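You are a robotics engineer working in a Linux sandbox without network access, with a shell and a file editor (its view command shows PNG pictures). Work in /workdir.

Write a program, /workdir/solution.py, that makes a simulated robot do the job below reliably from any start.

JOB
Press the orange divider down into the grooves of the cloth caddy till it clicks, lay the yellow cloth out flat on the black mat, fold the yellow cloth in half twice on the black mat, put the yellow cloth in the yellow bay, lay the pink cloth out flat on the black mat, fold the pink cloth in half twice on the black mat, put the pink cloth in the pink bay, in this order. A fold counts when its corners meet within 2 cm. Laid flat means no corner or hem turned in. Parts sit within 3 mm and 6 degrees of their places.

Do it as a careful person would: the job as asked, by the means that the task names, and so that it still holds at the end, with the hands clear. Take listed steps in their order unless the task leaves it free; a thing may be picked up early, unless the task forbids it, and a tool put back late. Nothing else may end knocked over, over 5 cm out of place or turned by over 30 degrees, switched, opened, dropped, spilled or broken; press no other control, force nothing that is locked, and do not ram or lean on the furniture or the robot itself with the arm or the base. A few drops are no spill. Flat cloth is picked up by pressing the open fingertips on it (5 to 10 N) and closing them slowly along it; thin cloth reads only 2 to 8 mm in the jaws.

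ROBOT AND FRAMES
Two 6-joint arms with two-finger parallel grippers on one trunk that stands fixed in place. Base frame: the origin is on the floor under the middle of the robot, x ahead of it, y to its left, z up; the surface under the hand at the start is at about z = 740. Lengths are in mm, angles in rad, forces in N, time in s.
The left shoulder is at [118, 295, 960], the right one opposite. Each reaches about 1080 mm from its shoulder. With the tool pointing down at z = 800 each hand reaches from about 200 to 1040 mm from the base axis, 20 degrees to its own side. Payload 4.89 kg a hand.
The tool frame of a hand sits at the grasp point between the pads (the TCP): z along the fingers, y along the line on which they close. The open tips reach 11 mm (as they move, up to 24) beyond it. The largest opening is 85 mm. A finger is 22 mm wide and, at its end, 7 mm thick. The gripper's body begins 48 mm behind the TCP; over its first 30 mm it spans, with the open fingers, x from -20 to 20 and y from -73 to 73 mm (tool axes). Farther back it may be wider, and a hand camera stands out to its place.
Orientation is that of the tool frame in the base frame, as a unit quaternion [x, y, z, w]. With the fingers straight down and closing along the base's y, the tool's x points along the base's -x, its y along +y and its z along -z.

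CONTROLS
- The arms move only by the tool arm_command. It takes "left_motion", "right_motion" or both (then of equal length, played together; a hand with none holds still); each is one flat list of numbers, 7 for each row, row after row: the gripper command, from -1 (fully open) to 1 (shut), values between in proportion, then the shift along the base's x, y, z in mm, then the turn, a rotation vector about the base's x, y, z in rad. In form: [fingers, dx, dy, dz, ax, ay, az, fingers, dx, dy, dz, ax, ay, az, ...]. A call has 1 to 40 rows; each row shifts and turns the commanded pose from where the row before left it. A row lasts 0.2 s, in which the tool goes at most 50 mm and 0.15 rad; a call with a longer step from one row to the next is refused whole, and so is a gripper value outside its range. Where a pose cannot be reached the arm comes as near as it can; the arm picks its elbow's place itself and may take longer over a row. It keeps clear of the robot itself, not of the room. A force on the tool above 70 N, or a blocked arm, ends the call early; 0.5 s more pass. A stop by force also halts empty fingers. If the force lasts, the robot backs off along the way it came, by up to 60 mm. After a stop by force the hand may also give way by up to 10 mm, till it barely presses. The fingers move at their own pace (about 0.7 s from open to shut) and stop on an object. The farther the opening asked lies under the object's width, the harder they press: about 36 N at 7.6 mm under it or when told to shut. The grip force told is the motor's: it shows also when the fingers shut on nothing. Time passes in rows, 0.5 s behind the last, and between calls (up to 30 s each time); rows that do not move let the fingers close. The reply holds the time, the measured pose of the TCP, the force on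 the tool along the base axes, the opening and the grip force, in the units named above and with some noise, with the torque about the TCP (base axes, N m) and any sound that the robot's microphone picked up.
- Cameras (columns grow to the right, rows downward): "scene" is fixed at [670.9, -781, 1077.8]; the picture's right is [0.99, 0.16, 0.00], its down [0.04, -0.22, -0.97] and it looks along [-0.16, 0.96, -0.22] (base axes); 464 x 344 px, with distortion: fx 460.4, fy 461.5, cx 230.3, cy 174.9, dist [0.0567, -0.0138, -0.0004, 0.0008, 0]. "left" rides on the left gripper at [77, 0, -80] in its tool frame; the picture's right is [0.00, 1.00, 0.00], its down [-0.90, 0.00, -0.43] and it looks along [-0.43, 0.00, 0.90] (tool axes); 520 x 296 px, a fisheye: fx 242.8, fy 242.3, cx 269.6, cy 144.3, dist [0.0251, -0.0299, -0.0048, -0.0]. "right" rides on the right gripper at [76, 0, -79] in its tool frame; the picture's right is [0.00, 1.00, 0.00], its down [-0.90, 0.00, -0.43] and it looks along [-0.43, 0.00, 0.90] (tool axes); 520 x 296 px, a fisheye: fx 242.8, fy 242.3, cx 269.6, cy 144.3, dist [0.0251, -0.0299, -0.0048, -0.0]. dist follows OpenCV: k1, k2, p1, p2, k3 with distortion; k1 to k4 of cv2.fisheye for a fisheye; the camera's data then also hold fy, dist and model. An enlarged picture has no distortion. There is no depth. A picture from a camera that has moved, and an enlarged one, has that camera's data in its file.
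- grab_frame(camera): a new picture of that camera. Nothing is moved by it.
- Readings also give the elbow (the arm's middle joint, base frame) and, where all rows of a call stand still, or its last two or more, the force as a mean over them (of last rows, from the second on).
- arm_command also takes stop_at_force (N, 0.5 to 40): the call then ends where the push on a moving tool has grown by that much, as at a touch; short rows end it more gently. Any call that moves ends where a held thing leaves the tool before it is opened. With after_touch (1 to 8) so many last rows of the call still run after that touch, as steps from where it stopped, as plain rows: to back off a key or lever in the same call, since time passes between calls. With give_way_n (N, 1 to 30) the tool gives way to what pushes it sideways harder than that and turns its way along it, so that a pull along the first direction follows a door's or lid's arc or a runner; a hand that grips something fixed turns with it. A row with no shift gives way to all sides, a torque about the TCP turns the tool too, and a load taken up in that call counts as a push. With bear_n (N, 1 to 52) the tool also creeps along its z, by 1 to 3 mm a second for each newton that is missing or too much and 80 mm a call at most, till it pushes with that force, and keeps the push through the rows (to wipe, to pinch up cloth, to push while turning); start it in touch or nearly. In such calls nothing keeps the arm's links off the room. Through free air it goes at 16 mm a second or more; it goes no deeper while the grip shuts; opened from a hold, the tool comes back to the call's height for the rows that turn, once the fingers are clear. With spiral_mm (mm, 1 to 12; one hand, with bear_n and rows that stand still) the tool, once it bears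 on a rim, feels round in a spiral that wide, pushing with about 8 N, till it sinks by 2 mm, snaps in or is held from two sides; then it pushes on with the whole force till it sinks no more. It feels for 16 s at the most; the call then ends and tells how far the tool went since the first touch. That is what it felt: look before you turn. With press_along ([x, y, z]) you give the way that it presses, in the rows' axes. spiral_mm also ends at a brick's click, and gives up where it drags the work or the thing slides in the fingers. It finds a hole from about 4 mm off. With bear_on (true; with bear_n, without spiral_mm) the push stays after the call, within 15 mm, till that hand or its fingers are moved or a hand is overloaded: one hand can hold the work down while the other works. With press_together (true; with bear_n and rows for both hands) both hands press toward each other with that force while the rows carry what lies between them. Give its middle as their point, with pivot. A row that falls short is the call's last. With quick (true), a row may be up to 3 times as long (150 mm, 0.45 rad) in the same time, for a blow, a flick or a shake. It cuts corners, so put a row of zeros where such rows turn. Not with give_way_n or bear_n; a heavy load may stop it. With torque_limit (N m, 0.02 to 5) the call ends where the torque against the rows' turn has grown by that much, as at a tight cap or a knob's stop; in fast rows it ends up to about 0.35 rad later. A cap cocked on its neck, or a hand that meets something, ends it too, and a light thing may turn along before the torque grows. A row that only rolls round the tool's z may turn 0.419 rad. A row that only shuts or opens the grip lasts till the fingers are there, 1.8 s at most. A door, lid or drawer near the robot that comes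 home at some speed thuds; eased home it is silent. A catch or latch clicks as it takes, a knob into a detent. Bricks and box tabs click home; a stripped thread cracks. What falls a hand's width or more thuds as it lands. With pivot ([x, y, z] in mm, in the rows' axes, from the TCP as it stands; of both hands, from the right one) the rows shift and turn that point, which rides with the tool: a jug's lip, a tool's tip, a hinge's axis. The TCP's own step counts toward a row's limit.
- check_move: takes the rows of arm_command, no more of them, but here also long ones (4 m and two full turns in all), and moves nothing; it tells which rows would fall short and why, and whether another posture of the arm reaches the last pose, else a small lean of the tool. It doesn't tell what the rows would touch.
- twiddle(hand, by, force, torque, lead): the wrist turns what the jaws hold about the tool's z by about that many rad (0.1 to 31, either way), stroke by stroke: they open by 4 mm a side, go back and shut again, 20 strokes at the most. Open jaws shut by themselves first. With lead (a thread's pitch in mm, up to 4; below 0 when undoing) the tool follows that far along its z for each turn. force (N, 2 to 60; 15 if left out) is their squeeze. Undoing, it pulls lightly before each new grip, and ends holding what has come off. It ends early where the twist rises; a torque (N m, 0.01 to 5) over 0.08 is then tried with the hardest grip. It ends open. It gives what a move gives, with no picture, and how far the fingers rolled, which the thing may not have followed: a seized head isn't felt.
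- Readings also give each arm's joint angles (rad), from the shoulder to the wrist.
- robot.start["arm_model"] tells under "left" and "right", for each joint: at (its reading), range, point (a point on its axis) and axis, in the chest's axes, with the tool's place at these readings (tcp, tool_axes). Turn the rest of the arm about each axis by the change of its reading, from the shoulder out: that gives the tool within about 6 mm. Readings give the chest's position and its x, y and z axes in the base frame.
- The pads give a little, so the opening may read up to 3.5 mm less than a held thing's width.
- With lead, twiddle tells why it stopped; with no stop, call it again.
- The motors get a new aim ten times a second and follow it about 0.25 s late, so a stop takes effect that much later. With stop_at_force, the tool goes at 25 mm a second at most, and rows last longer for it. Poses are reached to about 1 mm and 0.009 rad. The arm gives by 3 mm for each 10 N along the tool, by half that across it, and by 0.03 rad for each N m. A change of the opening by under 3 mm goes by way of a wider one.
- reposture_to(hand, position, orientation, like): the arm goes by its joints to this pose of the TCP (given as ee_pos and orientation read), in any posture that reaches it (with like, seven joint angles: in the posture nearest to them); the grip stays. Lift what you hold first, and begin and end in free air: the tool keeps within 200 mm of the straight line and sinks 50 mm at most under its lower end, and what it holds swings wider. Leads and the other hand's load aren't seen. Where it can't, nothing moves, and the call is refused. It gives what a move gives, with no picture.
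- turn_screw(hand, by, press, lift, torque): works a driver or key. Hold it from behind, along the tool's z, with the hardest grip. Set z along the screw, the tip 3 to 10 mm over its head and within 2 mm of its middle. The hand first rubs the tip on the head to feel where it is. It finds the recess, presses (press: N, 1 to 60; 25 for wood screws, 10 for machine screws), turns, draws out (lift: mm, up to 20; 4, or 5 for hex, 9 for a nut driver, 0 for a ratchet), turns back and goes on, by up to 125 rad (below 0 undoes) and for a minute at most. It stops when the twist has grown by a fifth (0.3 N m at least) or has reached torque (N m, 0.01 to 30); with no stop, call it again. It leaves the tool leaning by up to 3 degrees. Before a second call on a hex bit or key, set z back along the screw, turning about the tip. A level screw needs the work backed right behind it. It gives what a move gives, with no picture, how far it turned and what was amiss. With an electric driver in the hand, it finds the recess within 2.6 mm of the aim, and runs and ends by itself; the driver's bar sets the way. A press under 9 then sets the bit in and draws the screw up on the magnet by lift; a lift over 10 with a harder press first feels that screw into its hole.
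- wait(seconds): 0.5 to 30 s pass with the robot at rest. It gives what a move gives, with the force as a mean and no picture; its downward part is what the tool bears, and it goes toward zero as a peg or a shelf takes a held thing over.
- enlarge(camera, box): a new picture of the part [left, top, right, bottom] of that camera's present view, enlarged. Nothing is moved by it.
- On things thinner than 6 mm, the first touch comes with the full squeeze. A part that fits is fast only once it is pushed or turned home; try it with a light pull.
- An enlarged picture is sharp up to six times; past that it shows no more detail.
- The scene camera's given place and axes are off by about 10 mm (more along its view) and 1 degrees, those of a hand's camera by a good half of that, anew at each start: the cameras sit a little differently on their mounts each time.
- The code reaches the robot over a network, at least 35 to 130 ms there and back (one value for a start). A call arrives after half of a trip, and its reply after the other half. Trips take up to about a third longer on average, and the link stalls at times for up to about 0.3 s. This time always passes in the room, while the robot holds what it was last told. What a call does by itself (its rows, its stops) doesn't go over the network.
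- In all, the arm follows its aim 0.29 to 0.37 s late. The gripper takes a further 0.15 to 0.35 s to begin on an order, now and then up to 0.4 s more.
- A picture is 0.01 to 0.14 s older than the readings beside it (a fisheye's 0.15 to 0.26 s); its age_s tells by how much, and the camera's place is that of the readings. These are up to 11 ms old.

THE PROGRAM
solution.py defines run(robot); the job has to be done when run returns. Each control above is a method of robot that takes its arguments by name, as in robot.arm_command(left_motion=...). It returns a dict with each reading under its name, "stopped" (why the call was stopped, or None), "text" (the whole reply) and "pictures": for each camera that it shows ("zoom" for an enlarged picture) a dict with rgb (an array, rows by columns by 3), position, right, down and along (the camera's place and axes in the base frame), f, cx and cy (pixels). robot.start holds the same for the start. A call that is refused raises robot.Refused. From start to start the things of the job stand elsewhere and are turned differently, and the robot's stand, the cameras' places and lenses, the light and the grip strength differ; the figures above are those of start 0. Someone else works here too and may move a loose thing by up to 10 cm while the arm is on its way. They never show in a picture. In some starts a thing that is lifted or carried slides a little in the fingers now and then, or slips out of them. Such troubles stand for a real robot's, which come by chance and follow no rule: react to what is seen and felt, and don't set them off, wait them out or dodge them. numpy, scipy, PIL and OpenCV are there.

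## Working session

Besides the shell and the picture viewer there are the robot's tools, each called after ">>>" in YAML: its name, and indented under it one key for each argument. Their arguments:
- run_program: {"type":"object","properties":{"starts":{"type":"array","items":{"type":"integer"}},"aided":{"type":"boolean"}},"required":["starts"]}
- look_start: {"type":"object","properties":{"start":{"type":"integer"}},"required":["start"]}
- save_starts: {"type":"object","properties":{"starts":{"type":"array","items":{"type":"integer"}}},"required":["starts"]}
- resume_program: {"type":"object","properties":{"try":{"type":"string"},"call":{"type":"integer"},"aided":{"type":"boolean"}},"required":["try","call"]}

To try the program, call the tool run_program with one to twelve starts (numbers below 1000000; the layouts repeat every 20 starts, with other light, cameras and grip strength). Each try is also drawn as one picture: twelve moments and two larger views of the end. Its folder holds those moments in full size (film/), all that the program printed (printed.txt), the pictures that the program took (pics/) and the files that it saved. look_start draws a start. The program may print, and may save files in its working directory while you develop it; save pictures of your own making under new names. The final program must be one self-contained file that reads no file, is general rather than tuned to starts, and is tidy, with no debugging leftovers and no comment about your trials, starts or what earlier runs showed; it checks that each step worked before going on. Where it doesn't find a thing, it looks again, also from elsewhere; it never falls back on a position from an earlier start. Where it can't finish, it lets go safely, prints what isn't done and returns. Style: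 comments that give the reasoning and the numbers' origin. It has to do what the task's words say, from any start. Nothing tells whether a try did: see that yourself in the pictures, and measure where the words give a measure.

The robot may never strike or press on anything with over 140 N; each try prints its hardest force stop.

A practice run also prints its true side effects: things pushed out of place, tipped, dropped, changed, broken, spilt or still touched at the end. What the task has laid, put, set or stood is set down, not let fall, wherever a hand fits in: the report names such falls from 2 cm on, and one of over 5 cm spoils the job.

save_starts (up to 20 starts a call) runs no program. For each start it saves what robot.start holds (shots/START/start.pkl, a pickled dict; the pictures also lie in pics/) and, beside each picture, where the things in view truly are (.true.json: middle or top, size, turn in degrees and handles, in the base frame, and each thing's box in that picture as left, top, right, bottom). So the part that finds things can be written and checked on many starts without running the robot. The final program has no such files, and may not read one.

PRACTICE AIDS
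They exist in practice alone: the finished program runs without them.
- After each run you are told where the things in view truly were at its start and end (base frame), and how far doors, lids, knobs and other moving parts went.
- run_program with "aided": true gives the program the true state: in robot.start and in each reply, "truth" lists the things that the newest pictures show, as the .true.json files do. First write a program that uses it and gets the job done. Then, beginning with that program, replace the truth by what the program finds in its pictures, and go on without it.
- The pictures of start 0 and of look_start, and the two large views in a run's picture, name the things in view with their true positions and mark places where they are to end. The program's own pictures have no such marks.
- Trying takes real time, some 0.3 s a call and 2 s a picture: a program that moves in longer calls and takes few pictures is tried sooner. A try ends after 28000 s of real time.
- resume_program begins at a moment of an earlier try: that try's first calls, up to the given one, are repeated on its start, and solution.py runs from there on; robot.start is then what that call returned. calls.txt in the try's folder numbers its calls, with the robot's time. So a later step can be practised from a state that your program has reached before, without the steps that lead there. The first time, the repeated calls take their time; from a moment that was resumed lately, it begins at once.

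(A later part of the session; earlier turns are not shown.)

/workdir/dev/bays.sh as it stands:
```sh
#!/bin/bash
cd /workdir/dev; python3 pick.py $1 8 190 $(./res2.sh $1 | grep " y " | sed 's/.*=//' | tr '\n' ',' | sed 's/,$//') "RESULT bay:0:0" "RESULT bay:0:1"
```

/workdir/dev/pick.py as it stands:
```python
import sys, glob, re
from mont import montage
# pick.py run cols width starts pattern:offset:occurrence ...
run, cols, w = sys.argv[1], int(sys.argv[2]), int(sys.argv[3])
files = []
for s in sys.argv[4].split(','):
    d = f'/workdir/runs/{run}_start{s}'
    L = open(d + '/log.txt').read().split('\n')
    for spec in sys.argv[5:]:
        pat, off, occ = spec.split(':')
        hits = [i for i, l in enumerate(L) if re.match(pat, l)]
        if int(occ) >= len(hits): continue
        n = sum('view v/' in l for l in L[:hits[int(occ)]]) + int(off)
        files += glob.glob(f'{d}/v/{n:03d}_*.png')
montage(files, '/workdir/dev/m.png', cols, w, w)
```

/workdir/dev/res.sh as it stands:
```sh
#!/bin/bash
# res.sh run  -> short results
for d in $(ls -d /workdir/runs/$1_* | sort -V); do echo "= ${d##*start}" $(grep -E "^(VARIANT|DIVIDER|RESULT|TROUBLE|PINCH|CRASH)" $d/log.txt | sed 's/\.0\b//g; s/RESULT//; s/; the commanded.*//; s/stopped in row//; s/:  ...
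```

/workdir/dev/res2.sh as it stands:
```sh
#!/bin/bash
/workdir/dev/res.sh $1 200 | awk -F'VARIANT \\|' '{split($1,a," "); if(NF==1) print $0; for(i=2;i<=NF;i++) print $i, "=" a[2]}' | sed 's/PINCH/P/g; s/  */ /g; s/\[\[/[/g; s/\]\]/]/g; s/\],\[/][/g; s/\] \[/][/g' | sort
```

>>> run_program:
  starts: [380,381,382,383,384,385,386,387,388,389,390,391]
  aided: true

```text
start 380: the program ran to its end; ended at 658 s after 423 calls; force stops 0; side effects: none; picture: runs/043_start380/film.png
truly, at the start (base frame, mm): handled divider middle [620.0, -181.0, 788.0], turned 3.0 degrees; yellow cloth middle [630.0, 671.0, 755.0], its own corners [[554.0, 775.0, 747.0], [554.0, 568.0, 744.0], [705.0, 582.0, 741.0], [712.0, 776.0, 741.0]], 36% lying open; black mat top [730.0, 330.0, 740.0], turned 90.0 degrees; yellow bay top [828.0, 0.0, 744.0], turned 90.0 degrees; pink cloth middle [831.0, 671.0, 754.0], its own corners [[723.0, 769.0, 743.0], [744.0, 578.0, 741.0], [887.0, 573.0, 741.0], [900.0, 764.0, 741.0]], 37% lying open; pink bay top [632.0, 0.0, 744.0], turned 90.0 degrees; cloth caddy middle [730.0, 0.0, 760.0], turned -90.0 degrees; divider stand middle [620.0, -181.0, 751.0], turned 3.0 degrees
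truly, at the end (base frame, mm): handled divider middle [731.0, 0.0, 789.0], turned 90.0 degrees; yellow cloth middle [824.0, -16.0, 749.0], its own corners [[753.0, -88.0, 745.0], [745.0, -79.0, 746.0], [745.0, -76.0, 747.0], [747.0, -84.0, 752.0]], 28% lying open; black mat top [730.0, 330.0, 740.0], turned 90.0 degrees; yellow bay top [829.0, 0.0, 744.0], turned 90.0 degrees; pink cloth middle [643.0, -15.0, 748.0], its own corners [[719.0, -83.0, 749.0], [718.0, -86.0, 749.0], [713.0, -84.0, 751.0], [717.0, -83.0, 753.0]], 27% lying open; pink bay top [633.0, 0.0, 744.0], turned 90.0 degrees; silicone spacer middle [380.0, -305.0, 749.0], turned -90.0 degrees; silicone spacer middle [392.0, -355.0, 749.0], turned -90.0 degrees; divider stand middle [620.0, -181.0, 751.0], turned 3.0 degrees; carriage plate middle [540.0, -370.0, 762.0], turned -90.0 degrees; carriage rest middle [540.0, -370.0, 747.0], turned -90.0 degrees; silicone spacer middle [380.0, -405.0, 749.0], turned -90.0 degrees; silicone spacer middle [392.0, -455.0, 749.0], turned -90.0 degrees; belt clamp middle [380.0, -530.0, 749.0], turned -96.0 degrees; cloth caddy middle [731.0, 0.0, 760.0], turned -90.0 degrees
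The job is done.

start 381: the program ran to its end; ended at 838 s after 527 calls; force stops 0; side effects: none; picture: runs/043_start381/film.png
truly, at the start (base frame, mm): handled divider middle [673.0, -190.0, 788.0], turned 20.0 degrees; yellow cloth middle [630.0, 671.0, 755.0], its own corners [[554.0, 775.0, 747.0], [554.0, 568.0, 744.0], [705.0, 582.0, 741.0], [712.0, 776.0, 741.0]], 36% lying open; black mat top [730.0, 330.0, 740.0], turned 90.0 degrees; yellow bay top [828.0, 0.0, 744.0], turned 90.0 degrees; pink cloth middle [831.0, 671.0, 754.0], its own corners [[723.0, 769.0, 743.0], [744.0, 578.0, 741.0], [887.0, 573.0, 741.0], [900.0, 764.0, 741.0]], 37% lying open; pink bay top [632.0, 0.0, 744.0], turned 90.0 degrees; cloth caddy middle [730.0, 0.0, 760.0], turned -90.0 degrees; divider stand middle [673.0, -190.0, 751.0], turned 20.0 degrees
truly, at the end (base frame, mm): handled divider middle [730.0, -1.0, 789.0], turned 90.0 degrees; yellow cloth middle [807.0, -22.0, 748.0], its own corners [[733.0, -89.0, 745.0], [733.0, -89.0, 747.0], [733.0, -87.0, 748.0], [740.0, -95.0, 745.0]], 26% lying open; black mat top [730.0, 330.0, 740.0], turned 90.0 degrees; yellow bay top [828.0, -1.0, 744.0], turned 90.0 degrees; pink cloth middle [634.0, -5.0, 748.0], its own corners [[710.0, -73.0, 751.0], [704.0, -81.0, 745.0], [698.0, -80.0, 750.0], [699.0, -78.0, 752.0]], 26% lying open; pink bay top [632.0, -1.0, 744.0], turned 90.0 degrees; silicone spacer middle [380.0, -305.0, 749.0], turned -90.0 degrees; silicone spacer middle [392.0, -355.0, 749.0], turned -90.0 degrees; carriage plate middle [540.0, -370.0, 762.0], turned -90.0 degrees; carriage rest middle [540.0, -370.0, 747.0], turned -90.0 degrees; silicone spacer middle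 [380.0, -405.0, 749.0], turned -90.0 degrees; divider stand middle [673.0, -190.0, 751.0], turned 20.0 degrees; silicone spacer middle [392.0, -455.0, 749.0], turned -90.0 degrees; belt clamp middle [380.0, -530.0, 749.0], turned -96.0 degrees; cloth caddy middle [730.0, -1.0, 760.0], turned -90.0 degrees
The job is done.

start 382: the program ran to its end; ended at 827 s after 577 calls; force stops 0; side effects: none; picture: runs/043_start382/film.png
truly, at the start (base frame, mm): handled divider middle [620.0, -190.0, 788.0], turned 12.0 degrees; yellow cloth middle [630.0, 671.0, 755.0], its own corners [[554.0, 775.0, 747.0], [553.0, 568.0, 744.0], [705.0, 582.0, 741.0], [712.0, 776.0, 741.0]], 36% lying open; black mat top [730.0, 330.0, 740.0], turned 90.0 degrees; yellow bay top [828.0, 0.0, 744.0], turned 90.0 degrees; pink cloth middle [831.0, 671.0, 754.0], its own corners [[723.0, 769.0, 743.0], [744.0, 579.0, 741.0], [886.0, 574.0, 741.0], [900.0, 764.0, 741.0]], 37% lying open; pink bay top [632.0, 0.0, 744.0], turned 90.0 degrees; cloth caddy middle [730.0, 0.0, 760.0], turned -90.0 degrees; divider stand middle [620.0, -190.0, 751.0], turned 12.0 degrees
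truly, at the end (base frame, mm): handled divider middle [731.0, 0.0, 789.0], turned 90.0 degrees; yellow cloth middle [830.0, -7.0, 749.0], its own corners [[743.0, -68.0, 745.0], [746.0, -65.0, 749.0], [749.0, -61.0, 755.0], [755.0, -73.0, 752.0]], 26% lying open; black mat top [730.0, 330.0, 740.0], turned 90.0 degrees; yellow bay top [829.0, 1.0, 744.0], turned 90.0 degrees; pink cloth middle [631.0, -2.0, 749.0], its own corners [[700.0, -79.0, 745.0], [696.0, -77.0, 747.0], [696.0, -75.0, 749.0], [704.0, -74.0, 749.0]], 27% lying open; pink bay top [633.0, 0.0, 744.0], turned 90.0 degrees; silicone spacer middle [380.0, -305.0, 749.0], turned -90.0 degrees; silicone spacer middle [392.0, -355.0, 749.0], turned -90.0 degrees; divider stand middle [620.0, -190.0, 751.0], turned 12.0 degrees; carriage plate middle [540.0, -370.0, 762.0], turned -90.0 degrees; carriage rest middle [540.0, -370.0, 747.0], turned -90.0 degrees; silicone spacer middle [380.0, -405.0, 749.0], turned -90.0 degrees; silicone spacer middle [392.0, -455.0, 749.0], turned -90.0 degrees; belt clamp middle [380.0, -530.0, 749.0], turned -96.0 degrees; cloth caddy middle [731.0, 0.0, 760.0], turned -90.0 degrees
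The job is done.

start 383: the program ran to its end; ended at 646 s after 413 calls; force stops 0; side effects: none; picture: runs/043_start383/film.png
truly, at the start (base frame, mm): handled divider middle [780.0, -194.0, 788.0], turned 11.0 degrees; yellow cloth middle [630.0, 671.0, 755.0], its own corners [[554.0, 775.0, 747.0], [554.0, 568.0, 744.0], [705.0, 582.0, 741.0], [712.0, 776.0, 741.0]], 36% lying open; black mat top [730.0, 330.0, 740.0], turned 90.0 degrees; yellow bay top [828.0, 0.0, 744.0], turned 90.0 degrees; pink cloth middle [831.0, 671.0, 754.0], its own corners [[723.0, 769.0, 743.0], [744.0, 578.0, 741.0], [887.0, 573.0, 741.0], [900.0, 764.0, 741.0]], 37% lying open; pink bay top [632.0, 0.0, 744.0], turned 90.0 degrees; cloth caddy middle [730.0, 0.0, 760.0], turned -90.0 degrees; divider stand middle [780.0, -194.0, 751.0], turned 11.0 degrees
truly, at the end (base frame, mm): handled divider middle [731.0, 0.0, 789.0], turned 90.0 degrees; yellow cloth middle [829.0, 1.0, 749.0], its own corners [[759.0, -74.0, 745.0], [754.0, -66.0, 747.0], [755.0, -63.0, 749.0], [757.0, -68.0, 753.0]], 26% lying open; black mat top [730.0, 330.0, 740.0], turned 90.0 degrees; yellow bay top [829.0, 0.0, 744.0], turned 90.0 degrees; pink cloth middle [653.0, -17.0, 748.0], its own corners [[722.0, -92.0, 751.0], [720.0, -92.0, 752.0], [716.0, -92.0, 752.0], [722.0, -90.0, 754.0]], 26% lying open; pink bay top [633.0, 0.0, 744.0], turned 90.0 degrees; silicone spacer middle [380.0, -305.0, 749.0], turned -90.0 degrees; silicone spacer middle [392.0, -355.0, 749.0], turned -90.0 degrees; carriage plate middle [540.0, -370.0, 762.0], turned -90.0 degrees; carriage rest middle [540.0, -370.0, 747.0], turned -90.0 degrees; silicone spacer middle [380.0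, -405.0, 749.0], turned -90.0 degrees; silicone spacer middle [392.0, -455.0, 749.0], turned -90.0 degrees; belt clamp middle [380.0, -530.0, 749.0], turned -96.0 degrees; divider stand middle [780.0, -194.0, 751.0], turned 11.0 degrees; cloth caddy middle [731.0, 0.0, 760.0], turned -90.0 degrees
The job is done.

start 384: the program ran to its end; ended at 692 s after 471 calls; force stops 0; side effects: none; picture: runs/043_start384/film.png
truly, at the start (base frame, mm): handled divider middle [726.0, -195.0, 788.0], turned -13.0 degrees; yellow cloth middle [630.0, 671.0, 755.0], its own corners [[554.0, 775.0, 747.0], [554.0, 568.0, 744.0], [705.0, 582.0, 741.0], [712.0, 776.0, 741.0]], 36% lying open; black mat top [730.0, 330.0, 740.0], turned 90.0 degrees; yellow bay top [828.0, 0.0, 744.0], turned 90.0 degrees; pink cloth middle [831.0, 671.0, 754.0], its own corners [[723.0, 769.0, 743.0], [744.0, 578.0, 741.0], [887.0, 573.0, 741.0], [900.0, 764.0, 741.0]], 37% lying open; pink bay top [632.0, 0.0, 744.0], turned 90.0 degrees; cloth caddy middle [730.0, 0.0, 760.0], turned -90.0 degrees; divider stand middle [726.0, -195.0, 751.0], turned -13.0 degrees
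truly, at the end (base frame, mm): handled divider middle [731.0, 0.0, 789.0], turned 90.0 degrees; yellow cloth middle [811.0, -22.0, 748.0], its own corners [[739.0, -94.0, 745.0], [739.0, -93.0, 751.0], [740.0, -87.0, 753.0], [742.0, -94.0, 755.0]], 27% lying open; black mat top [730.0, 330.0, 740.0], turned 90.0 degrees; yellow bay top [829.0, 0.0, 744.0], turned 90.0 degrees; pink cloth middle [652.0, -20.0, 748.0], its own corners [[722.0, -93.0, 747.0], [720.0, -94.0, 747.0], [718.0, -94.0, 749.0], [722.0, -93.0, 749.0]], 27% lying open; pink bay top [633.0, 0.0, 744.0], turned 90.0 degrees; silicone spacer middle [380.0, -305.0, 749.0], turned -90.0 degrees; silicone spacer middle [392.0, -355.0, 749.0], turned -90.0 degrees; carriage plate middle [540.0, -370.0, 762.0], turned -90.0 degrees; carriage rest middle [540.0, -370.0, 747.0], turned -90.0 degrees; silicone spacer middle [380.0, -405.0, 749.0], turned -90.0 degrees; silicone spacer middle [392.0, -455.0, 749.0], turned -90.0 degrees; divider stand middle [726.0, -194.0, 751.0], turned -13.0 degrees; belt clamp middle [380.0, -530.0, 749.0], turned -96.0 degrees; cloth caddy middle [731.0, 0.0, 760.0], turned -90.0 degrees
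The job is done.

start 385: the program ran to its end; ended at 628 s after 410 calls; force stops 0; side effects: none; picture: runs/043_start385/film.png
truly, at the start (base frame, mm): handled divider middle [632.0, -184.0, 788.0], turned 22.0 degrees; yellow cloth middle [630.0, 671.0, 755.0], its own corners [[554.0, 775.0, 747.0], [554.0, 568.0, 744.0], [705.0, 582.0, 741.0], [712.0, 776.0, 741.0]], 36% lying open; black mat top [730.0, 330.0, 740.0], turned 90.0 degrees; yellow bay top [828.0, 0.0, 744.0], turned 90.0 degrees; pink cloth middle [831.0, 671.0, 754.0], its own corners [[723.0, 769.0, 743.0], [744.0, 578.0, 741.0], [887.0, 573.0, 741.0], [900.0, 764.0, 741.0]], 37% lying open; pink bay top [632.0, 0.0, 744.0], turned 90.0 degrees; cloth caddy middle [730.0, 0.0, 760.0], turned -90.0 degrees; divider stand middle [632.0, -184.0, 751.0], turned 22.0 degrees
truly, at the end (base frame, mm): handled divider middle [730.0, -1.0, 789.0], turned 90.0 degrees; yellow cloth middle [805.0, -21.0, 749.0], its own corners [[734.0, -87.0, 745.0], [734.0, -89.0, 749.0], [734.0, -89.0, 758.0], [735.0, -88.0, 762.0]], 24% lying open; black mat top [730.0, 330.0, 740.0], turned 90.0 degrees; yellow bay top [828.0, 0.0, 744.0], turned 90.0 degrees; pink cloth middle [630.0, -2.0, 748.0], its own corners [[708.0, -69.0, 750.0], [708.0, -70.0, 752.0], [696.0, -72.0, 749.0], [703.0, -69.0, 754.0]], 26% lying open; pink bay top [632.0, -1.0, 744.0], turned 90.0 degrees; silicone spacer middle [380.0, -305.0, 749.0], turned -90.0 degrees; silicone spacer middle [392.0, -355.0, 749.0], turned -90.0 degrees; carriage plate middle [540.0, -370.0, 762.0], turned -90.0 degrees; divider stand middle [632.0, -183.0, 751.0], turned 22.0 degrees; carriage rest middle [540.0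, -370.0, 747.0], turned -90.0 degrees; silicone spacer middle [380.0, -405.0, 749.0], turned -90.0 degrees; silicone spacer middle [392.0, -455.0, 749.0], turned -90.0 degrees; belt clamp middle [380.0, -530.0, 749.0], turned -96.0 degrees; cloth caddy middle [730.0, -1.0, 760.0], turned -90.0 degrees
The job is done.

start 386: the program ran to its end; ended at 709 s after 454 calls; force stops 0; side effects: none; picture: runs/043_start386/film.png
truly, at the start (base frame, mm): handled divider middle [607.0, -171.0, 788.0], turned -6.0 degrees; yellow cloth middle [630.0, 671.0, 755.0], its own corners [[554.0, 775.0, 747.0], [554.0, 568.0, 744.0], [705.0, 582.0, 741.0], [712.0, 776.0, 741.0]], 36% lying open; black mat top [730.0, 330.0, 740.0], turned 90.0 degrees; yellow bay top [828.0, 0.0, 744.0], turned 90.0 degrees; pink cloth middle [831.0, 671.0, 754.0], its own corners [[723.0, 769.0, 743.0], [744.0, 578.0, 741.0], [887.0, 573.0, 741.0], [900.0, 764.0, 741.0]], 37% lying open; pink bay top [632.0, 0.0, 744.0], turned 90.0 degrees; cloth caddy middle [730.0, 0.0, 760.0], turned -90.0 degrees; divider stand middle [607.0, -171.0, 751.0], turned -6.0 degrees; silicone spacer middle [380.0, -305.0, 749.0], turned -90.0 degrees; carriage plate middle [540.0, -370.0, 762.0], turned -90.0 degrees
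truly, at the end (base frame, mm): handled divider middle [733.0, -2.0, 789.0], turned 90.0 degrees; yellow cloth middle [834.0, -5.0, 749.0], its own corners [[750.0, -72.0, 745.0], [754.0, -66.0, 749.0], [756.0, -63.0, 752.0], [755.0, -67.0, 754.0]], 27% lying open; black mat top [730.0, 330.0, 740.0], turned 90.0 degrees; yellow bay top [831.0, -2.0, 744.0], turned 90.0 degrees; pink cloth middle [633.0, -5.0, 748.0], its own corners [[704.0, -83.0, 745.0], [700.0, -80.0, 748.0], [696.0, -77.0, 750.0], [702.0, -76.0, 751.0]], 26% lying open; pink bay top [635.0, -2.0, 744.0], turned 90.0 degrees; silicone spacer middle [380.0, -305.0, 749.0], turned -90.0 degrees; silicone spacer middle [392.0, -355.0, 749.0], turned -90.0 degrees; divider stand middle [607.0, -170.0, 751.0], turned -6.0 degrees; carriage plate middle [540.0, -370.0, 762.0], turned -90.0 degrees; carriage rest middle [540.0, -370.0, 747.0], turned -90.0 degrees; silicone spacer middle [380.0, -405.0, 749.0], turned -90.0 degrees; silicone spacer middle [392.0, -455.0, 749.0], turned -90.0 degrees; belt clamp middle [380.0, -530.0, 749.0], turned -96.0 degrees; cloth caddy middle [733.0, -2.0, 760.0], turned -90.0 degrees
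The job is done.

start 387: the program ran to its end; ended at 654 s after 412 calls; force stops 0; side effects: none; picture: runs/043_start387/film.png
truly, at the start (base frame, mm): handled divider middle [612.0, -170.0, 788.0], turned 1.0 degrees; yellow cloth middle [630.0, 671.0, 755.0], its own corners [[554.0, 775.0, 747.0], [554.0, 568.0, 744.0], [705.0, 582.0, 741.0], [712.0, 776.0, 741.0]], 36% lying open; black mat top [730.0, 330.0, 740.0], turned 90.0 degrees; yellow bay top [828.0, 0.0, 744.0], turned 90.0 degrees; pink cloth middle [831.0, 671.0, 754.0], its own corners [[723.0, 769.0, 743.0], [744.0, 578.0, 741.0], [887.0, 573.0, 741.0], [900.0, 764.0, 741.0]], 37% lying open; pink bay top [632.0, 0.0, 744.0], turned 90.0 degrees; cloth caddy middle [730.0, 0.0, 760.0], turned -90.0 degrees; divider stand middle [612.0, -170.0, 751.0], turned 1.0 degrees
truly, at the end (base frame, mm): handled divider middle [732.0, 0.0, 789.0], turned 90.0 degrees; yellow cloth middle [834.0, 3.0, 748.0], its own corners [[761.0, -70.0, 745.0], [754.0, -61.0, 746.0], [756.0, -56.0, 748.0], [755.0, -59.0, 749.0]], 27% lying open; black mat top [730.0, 330.0, 740.0], turned 90.0 degrees; yellow bay top [830.0, 0.0, 744.0], turned 90.0 degrees; pink cloth middle [654.0, -18.0, 748.0], its own corners [[723.0, -95.0, 745.0], [719.0, -94.0, 747.0], [717.0, -93.0, 749.0], [723.0, -91.0, 748.0]], 27% lying open; pink bay top [634.0, 0.0, 744.0], turned 90.0 degrees; silicone spacer middle [380.0, -305.0, 749.0], turned -90.0 degrees; silicone spacer middle [392.0, -355.0, 749.0], turned -90.0 degrees; divider stand middle [612.0, -170.0, 751.0], turned 1.0 degrees; carriage plate middle [540.0, -370.0, 762.0], turned -90.0 degrees; carriage rest middle [540.0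, -370.0, 747.0], turned -90.0 degrees; silicone spacer middle [380.0, -405.0, 749.0], turned -90.0 degrees; silicone spacer middle [392.0, -455.0, 749.0], turned -90.0 degrees; belt clamp middle [380.0, -530.0, 749.0], turned -96.0 degrees; cloth caddy middle [732.0, 0.0, 760.0], turned -90.0 degrees
The job is done.

start 388: the program ran to its end; ended at 650 s after 417 calls; force stops 0; side effects: none; picture: runs/043_start388/film.png
truly, at the start (base frame, mm): handled divider middle [648.0, -204.0, 788.0], turned -6.0 degrees; yellow cloth middle [630.0, 671.0, 755.0], its own corners [[554.0, 775.0, 747.0], [554.0, 568.0, 744.0], [705.0, 582.0, 741.0], [712.0, 776.0, 741.0]], 36% lying open; black mat top [730.0, 330.0, 740.0], turned 90.0 degrees; yellow bay top [828.0, 0.0, 744.0], turned 90.0 degrees; pink cloth middle [831.0, 671.0, 754.0], its own corners [[723.0, 769.0, 743.0], [744.0, 578.0, 741.0], [887.0, 573.0, 741.0], [900.0, 764.0, 741.0]], 37% lying open; pink bay top [632.0, 0.0, 744.0], turned 90.0 degrees; cloth caddy middle [730.0, 0.0, 760.0], turned -90.0 degrees; divider stand middle [648.0, -204.0, 751.0], turned -6.0 degrees; silicone spacer middle [380.0, -305.0, 749.0], turned -90.0 degrees
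truly, at the end (base frame, mm): handled divider middle [731.0, 0.0, 789.0], turned 90.0 degrees; yellow cloth middle [809.0, -20.0, 748.0], its own corners [[736.0, -88.0, 745.0], [734.0, -84.0, 745.0], [735.0, -81.0, 755.0], [735.0, -87.0, 757.0]], 26% lying open; black mat top [730.0, 330.0, 740.0], turned 90.0 degrees; yellow bay top [829.0, 0.0, 744.0], turned 90.0 degrees; pink cloth middle [644.0, -16.0, 748.0], its own corners [[719.0, -86.0, 749.0], [717.0, -87.0, 750.0], [715.0, -85.0, 751.0], [718.0, -84.0, 753.0]], 27% lying open; pink bay top [633.0, 0.0, 744.0], turned 90.0 degrees; silicone spacer middle [380.0, -305.0, 749.0], turned -90.0 degrees; silicone spacer middle [392.0, -355.0, 749.0], turned -90.0 degrees; carriage plate middle [540.0, -370.0, 762.0], turned -90.0 degrees; carriage rest middle [540.0, -370.0, 747.0], turned -90.0 degrees; silicone spacer middle [380.0, -405.0, 749.0], turned -90.0 degrees; divider stand middle [648.0, -204.0, 751.0], turned -6.0 degrees; silicone spacer middle [392.0, -455.0, 749.0], turned -90.0 degrees; belt clamp middle [380.0, -530.0, 749.0], turned -96.0 degrees; cloth caddy middle [731.0, 0.0, 760.0], turned -90.0 degrees
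The job is done.

start 389: the program ran to its end; ended at 723 s after 470 calls; force stops 0; side effects: none; picture: runs/043_start389/film.png
truly, at the start (base frame, mm): handled divider middle [644.0, -168.0, 788.0], turned -18.0 degrees; yellow cloth middle [630.0, 671.0, 755.0], its own corners [[554.0, 775.0, 747.0], [554.0, 568.0, 744.0], [705.0, 582.0, 741.0], [712.0, 776.0, 741.0]], 36% lying open; black mat top [730.0, 330.0, 740.0], turned 90.0 degrees; yellow bay top [828.0, 0.0, 744.0], turned 90.0 degrees; pink cloth middle [831.0, 671.0, 754.0], its own corners [[723.0, 769.0, 743.0], [744.0, 578.0, 741.0], [887.0, 573.0, 741.0], [900.0, 764.0, 741.0]], 37% lying open; pink bay top [632.0, 0.0, 744.0], turned 90.0 degrees; cloth caddy middle [730.0, 0.0, 760.0], turned -90.0 degrees; divider stand middle [644.0, -168.0, 751.0], turned -18.0 degrees
truly, at the end (base frame, mm): handled divider middle [729.0, -1.0, 789.0], turned 90.0 degrees; yellow cloth middle [802.0, -25.0, 752.0], its own corners [[733.0, -89.0, 749.0], [732.0, -83.0, 745.0], [733.0, -85.0, 758.0], [738.0, -90.0, 778.0]], 24% lying open; black mat top [730.0, 330.0, 740.0], turned 90.0 degrees; yellow bay top [827.0, -1.0, 744.0], turned 90.0 degrees; pink cloth middle [631.0, -1.0, 748.0], its own corners [[704.0, -71.0, 747.0], [702.0, -73.0, 747.0], [700.0, -72.0, 749.0], [705.0, -69.0, 750.0]], 26% lying open; pink bay top [631.0, 0.0, 744.0], turned 90.0 degrees; silicone spacer middle [380.0, -305.0, 749.0], turned -90.0 degrees; silicone spacer middle [392.0, -355.0, 749.0], turned -90.0 degrees; carriage plate middle [540.0, -370.0, 762.0], turned -90.0 degrees; carriage rest middle [540.0, -370.0, 747.0], turned -90.0 degrees; silicone spacer middle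 [380.0, -405.0, 749.0], turned -90.0 degrees; divider stand middle [644.0, -168.0, 751.0], turned -18.0 degrees; silicone spacer middle [392.0, -455.0, 749.0], turned -90.0 degrees; belt clamp middle [380.0, -530.0, 749.0], turned -96.0 degrees; cloth caddy middle [729.0, -1.0, 760.0], turned -90.0 degrees
The job is done.

start 390: the program ran to its end; ended at 615 s after 416 calls; force stops 0; side effects: none; picture: runs/043_start390/film.png
truly, at the start (base frame, mm): handled divider middle [707.0, -206.0, 788.0], turned -4.0 degrees; yellow cloth middle [630.0, 671.0, 755.0], its own corners [[554.0, 775.0, 747.0], [554.0, 568.0, 744.0], [705.0, 582.0, 741.0], [712.0, 776.0, 741.0]], 36% lying open; black mat top [730.0, 330.0, 740.0], turned 90.0 degrees; yellow bay top [828.0, 0.0, 744.0], turned 90.0 degrees; pink cloth middle [831.0, 671.0, 754.0], its own corners [[723.0, 769.0, 743.0], [744.0, 578.0, 741.0], [887.0, 573.0, 741.0], [900.0, 764.0, 741.0]], 37% lying open; pink bay top [632.0, 0.0, 744.0], turned 90.0 degrees; cloth caddy middle [730.0, 0.0, 760.0], turned -90.0 degrees; divider stand middle [707.0, -206.0, 751.0], turned -4.0 degrees
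truly, at the end (base frame, mm): handled divider middle [730.0, 0.0, 789.0], turned 90.0 degrees; yellow cloth middle [829.0, -5.0, 749.0], its own corners [[753.0, -75.0, 749.0], [748.0, -68.0, 747.0], [749.0, -63.0, 750.0], [752.0, -69.0, 756.0]], 27% lying open; black mat top [730.0, 330.0, 740.0], turned 90.0 degrees; yellow bay top [828.0, 0.0, 744.0], turned 90.0 degrees; pink cloth middle [631.0, 0.0, 748.0], its own corners [[703.0, -78.0, 745.0], [700.0, -76.0, 747.0], [691.0, -76.0, 748.0], [699.0, -73.0, 752.0]], 26% lying open; pink bay top [632.0, 0.0, 744.0], turned 90.0 degrees; silicone spacer middle [380.0, -305.0, 749.0], turned -90.0 degrees; silicone spacer middle [392.0, -355.0, 749.0], turned -90.0 degrees; carriage plate middle [540.0, -370.0, 762.0], turned -90.0 degrees; carriage rest middle [540.0, -370.0, 747.0], turned -90.0 degrees; silicone spacer middle [380.0, -405.0, 749.0], turned -90.0 degrees; silicone spacer middle [392.0, -455.0, 749.0], turned -90.0 degrees; divider stand middle [707.0, -206.0, 751.0], turned -4.0 degrees; belt clamp middle [380.0, -530.0, 749.0], turned -96.0 degrees; cloth caddy middle [730.0, 0.0, 760.0], turned -90.0 degrees
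The job is done.

start 391: the program ran to its end; ended at 674 s after 468 calls; force stops 0; side effects: none; picture: runs/043_start391/film.png
truly, at the start (base frame, mm): handled divider middle [750.0, -177.0, 788.0], turned -26.0 degrees; yellow cloth middle [630.0, 671.0, 755.0], its own corners [[554.0, 775.0, 747.0], [554.0, 568.0, 744.0], [705.0, 582.0, 741.0], [712.0, 776.0, 741.0]], 36% lying open; black mat top [730.0, 330.0, 740.0], turned 90.0 degrees; yellow bay top [828.0, 0.0, 744.0], turned 90.0 degrees; pink cloth middle [831.0, 671.0, 754.0], its own corners [[723.0, 769.0, 743.0], [744.0, 578.0, 741.0], [887.0, 573.0, 741.0], [900.0, 764.0, 741.0]], 37% lying open; pink bay top [632.0, 0.0, 744.0], turned 90.0 degrees; cloth caddy middle [730.0, 0.0, 760.0], turned -90.0 degrees; divider stand middle [750.0, -177.0, 751.0], turned -26.0 degrees; carriage plate middle [540.0, -370.0, 762.0], turned -90.0 degrees; silicone spacer middle [380.0, -305.0, 749.0], turned -90.0 degrees
truly, at the end (base frame, mm): handled divider middle [729.0, -1.0, 789.0], turned 90.0 degrees; yellow cloth middle [813.0, 1.0, 748.0], its own corners [[742.0, -73.0, 748.0], [738.0, -66.0, 747.0], [736.0, -67.0, 752.0], [747.0, -72.0, 757.0]], 27% lying open; black mat top [730.0, 330.0, 740.0], turned 90.0 degrees; yellow bay top [827.0, -1.0, 744.0], turned 90.0 degrees; pink cloth middle [645.0, -13.0, 748.0], its own corners [[715.0, -90.0, 745.0], [712.0, -88.0, 747.0], [710.0, -88.0, 750.0], [716.0, -85.0, 752.0]], 26% lying open; pink bay top [631.0, -1.0, 744.0], turned 90.0 degrees; silicone spacer middle [380.0, -305.0, 749.0], turned -90.0 degrees; silicone spacer middle [392.0, -355.0, 749.0], turned -90.0 degrees; carriage plate middle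 [540.0, -370.0, 762.0], turned -90.0 degrees; carriage rest middle [540.0, -370.0, 747.0], turned -90.0 degrees; silicone spacer middle [380.0, -405.0, 749.0], turned -90.0 degrees; silicone spacer middle [392.0, -455.0, 749.0], turned -90.0 degrees; divider stand middle [750.0, -176.0, 751.0], turned -26.0 degrees; belt clamp middle [380.0, -530.0, 749.0], turned -96.0 degrees; cloth caddy middle [729.0, -1.0, 760.0], turned -90.0 degrees
The job is done.
```

```bash
cd /workdir/dev && ./res2.sh 043 | sed 's/ P [0-9. ]* sz \[[0-9,]*30.,30.\] 4[45][0-9]//; s/flat //' | cut -c1-420; ./bays.sh 043
```

```text
 K0 H1 p 4 [-2,9][-2,2] P 4.5 3 sz [160,153,154,160] 236 [-8,15][-2,5][-4,6] S17 h32 a27 fan 19 P 5.9 zS6 dS5 rS8 pS8 bay [6,0][4,0][6,2] S6 h20 a26 0 end 646 =383
 K0 H1 p 4 [-2,7][-3,1] P 3.5 3.6 sz [160,153,152,159] 234 [-5,10][1,1][-2,2] S11 h27 a27 fan 11 P 6.3 zS13 dS12 rS16 pS11 bay [5,-2][2,0][6,3] S8 h20 a26 0 end 674 =391
 K0 H1 p 4 [-1,9][-1,2] P 4.7 3.6 sz [160,153,154,159] 236 [-6,15][0,3][-4,7] S16 h33 a27 fan 14 P 6.5 zS12 dS11 rS9 pS9 bay [6,-2][2,-1][6,2] S7 h20 a27 0 end 653 =387
 K0 H1 y 4 [-3,7][-2,1] P 3.8 5.2 sz [163,154,153,156] 236 [-6,16][-1,8][-3,4] S17 h16 a27 fan 10 P 5 zS21 dS22 rS23 pS14 bay [8,-12][0,-3][2,-8] S14 h23 a28 0 =380
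 K0 H1 y 5 [-3,7][-3,2] P 3.5 5.3 sz [158,153,153,152] 232 [-2,8][3,1][1,2] S8 h24 a27 fan 9 P 4.8 zS16 dS21 rS27 pS15 bay [1,-7][-1,-3][0,-6] S12 h21 a26 0 =388
 K0 H1 y 5 [-3,5][-3,1] P 3.6 3.8 sz [160,152,154,154] 231 [-6,17][-3,13][-6,8] S18 h17 a27 fan 19 P 4.9 zS22 dS23 rS24 pS12 bay [-1,-7][-1,-6][2,-7] S10 h20 a27 0 =384
 K0 H4 p 4 [-2,7][-2,1] P 3.7 4.5 sz [159,153,154,156] 232 [-8,10][-2,5][-5,3] S13 h16 a28 fan 14 P 6.6 zS8 dS9 rS12 pS7 bay [4,1][2,-1][5,3] S5 h21 a26 0 end 722 =389
 K0 H4 p 4 [-3,7][-4,2] P 3.9 4.3 sz [161,153,155,155] 234 [-7,16][-1,6][-5,7] S17 h18 a27 fan 18 P 5.1 zS11 dS11 rS13 pS12 bay [12,3][12,2][7,3] S12 h19 a26 0 end 627 =385
 K0 H4 p 4 [-3,6][-2,1] P 4.7 3.2 sz [163,154,155,155] 235 [-8,17][-2,9][-4,6] S19 h16 a28 fan 20 P 5.9 sz [163,151,147,153] 220 [-16,17][-3,8][-2,2] S23 h18 a26 fan 24 P 5.6 sz [163,152,144,153] 221 [-18,16][-1,8][-1,-1] S24 h16 a26 fan 26 P 4.4 zS9 dS9 rS19 pS14 bay [12,7][6,-1][1,2] S13 h20 a26 0 end 837 =381
 K0 H4 y 10 [-4,9][0,4] P 4.4 3.7 sz [161,154,155,156] 235 [-6,19][-2,10][-6,11] S20 h17 a27 fan 22 P 3.9 sz [150,153,151,158] 224 [2,12][1,6][-4,10] S13 h19 a26 fan 20 P 5 sz [150,151,143,157] 220 [6,8][2,2][-1,7] S13 h19 a26 fan 0 P 5.6 zS25 dS22 rS28 pS17 bay [-6,-7][-3,-4][6,-12] S14 h23 a26 0 =382
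 K0 H4 y 3 [-2,7][-1,2] P 3.4 3.3 sz [160,154,155,156] 234 [-9,15][-3,5][-6,5] S17 h16 a28 fan 18 P 6.2 zS23 dS24 rS20 pS14 bay [4,-12][-1,-5][3,-6] S12 h21 a27 0 =390
 K0 H4 y 4 [-3,7][-1,0] P 3 3.3 sz [150,153,300,304] 445 [-2,8][-1,0] P 3.4 3.3 sz [160,153,152,155] 229 [-5,12][-1,6][-1,2] S13 h17 a27 fan 7 P 4.2 zS19 dS19 rS21 pS14 bay [-6,-9][-2,-3][-1,-4] S12 h21 a27 0 =386
 K1 H1 p 4 [-3,6][-1,1] P 3.5 4.7 sz [161,152,154,155] 233 [-6,12][0,4][-3,3] S13 h16 a27 fan 10 P 5.5 zS10 dS10 rS11 pS6 bay [4,-1][2,-2][3,1] S4 h19 a27 0 end 649 =388
 K1 H1 p 4 [-1,8][-1,0] P 5.1 3.4 sz [161,154,155,157] 237 [-8,16][0,4][-5,7] S18 h32 a28 fan 14 P 6.6 zS9 dS12 rS14 pS8 bay [6,1][5,-2][4,1] S6 h21 a27 0 end 658 =380
 K1 H1 p 4 [-2,7][-2,1] P 4.6 3.6 sz [157,154,155,155] 232 [-8,14][-2,5][-6,8] S16 h16 a28 fan 17 P 4.8 zS7 dS8 rS8 pS6 bay [4,1][2,0][4,1] S4 h21 a27 0 end 691 =384
 K1 H1 y 3 [-2,7][-1,1] P 4.2 3.3 sz [162,152,153,154] 233 [-6,13][-1,6][-2,1] S14 h19 a27 fan 16 P 4.3 zS16 dS15 rS20 pS15 bay [0,2][0,0][1,1] S17 h23 a24 0 =385
 K1 H1 y 5 [-3,6][-3,2] P 5.3 3.8 sz [162,152,155,155] 235 [-9,19][-3,9][-7,8] S21 h16 a28 fan 23 P 4.1 sz [157,150,149,155] 224 [-2,15][1,10][-4,4] S15 h16 a26 fan 15 P 6.2 zS25 dS27 rS22 pS20 bay [0,-4][-1,2][5,-5] S34 h38 a24 0 =389
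 K1 H1 y 9 [-4,6][-1,3] P 3.8 3.2 sz [157,153,155,157] 231 [-6,14][-3,5][-6,8] S15 h18 a27 fan 17 P 5 zS14 dS14 rS26 pS10 bay [0,-2][0,-2][7,-8] S11 h22 a26 0 =381
 K1 H4 p 4 [-1,9][-1,2] P 4.1 3.6 sz [160,154,155,159] 238 [-9,15][-3,3][-7,8] S17 h23 a28 fan 18 P 6.5 zS14 dS15 rS18 pS10 bay [4,-4][0,-2][8,1] S8 h21 a27 0 end 827 =382
 K1 H4 p 4 [-3,7][-4,2] P 3.8 3.1 sz [160,152,153,156] 232 [-6,13][-2,5][-4,5] S14 h28 a27 fan 16 P 6.7 zS16 dS17 rS16 pS11 bay [8,-6][4,-3][6,1] S11 h20 a26 0 end 709 =386
 K1 H4 p 4 [-3,6][-1,1] P 4.9 3.7 sz [159,152,155,157] 234 [-6,14][-3,7][-5,7] S15 h26 a28 fan 17 P 6.5 zS17 dS17 rS17 pS13 bay [12,-2][9,0][8,3] S12 h20 a26 0 end 614 =390
 K1 H4 y 3 [-2,7][-2,0] P 3 2.5 sz [152,152,295,284] 429 [-3,5][-1,-1] P 4.9 5.2 sz [157,153,156,158] 234 [-8,9][-1,-4][-9,3] S14 h21 a27 fan 13 P 4.9 zS27 dS28 rS20 pS12 bay [6,-6][2,1][11,-5] S14 h22 a27 0 =391
 K1 H4 y 3 [-5,8][-3,3] P 4.3 3.6 sz [162,151,154,156] 235 [-6,15][-1,6][-4,5] S16 h16 a27 fan 10 P 3.8 zS15 dS20 rS18 pS16 bay [6,-15][-2,-5][-1,-3] S16 h22 a28 0 =387
 K1 H4 y 5 [-3,6][-2,2] P 3.5 3.6 sz [160,153,153,155] 234 [-4,14][1,5][-2,4] S14 h16 a28 fan 10 P 4.4 zS11 dS11 rS20 pS11 bay [4,-11][-1,-3][2,-5] S12 h22 a26 0 =383
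```

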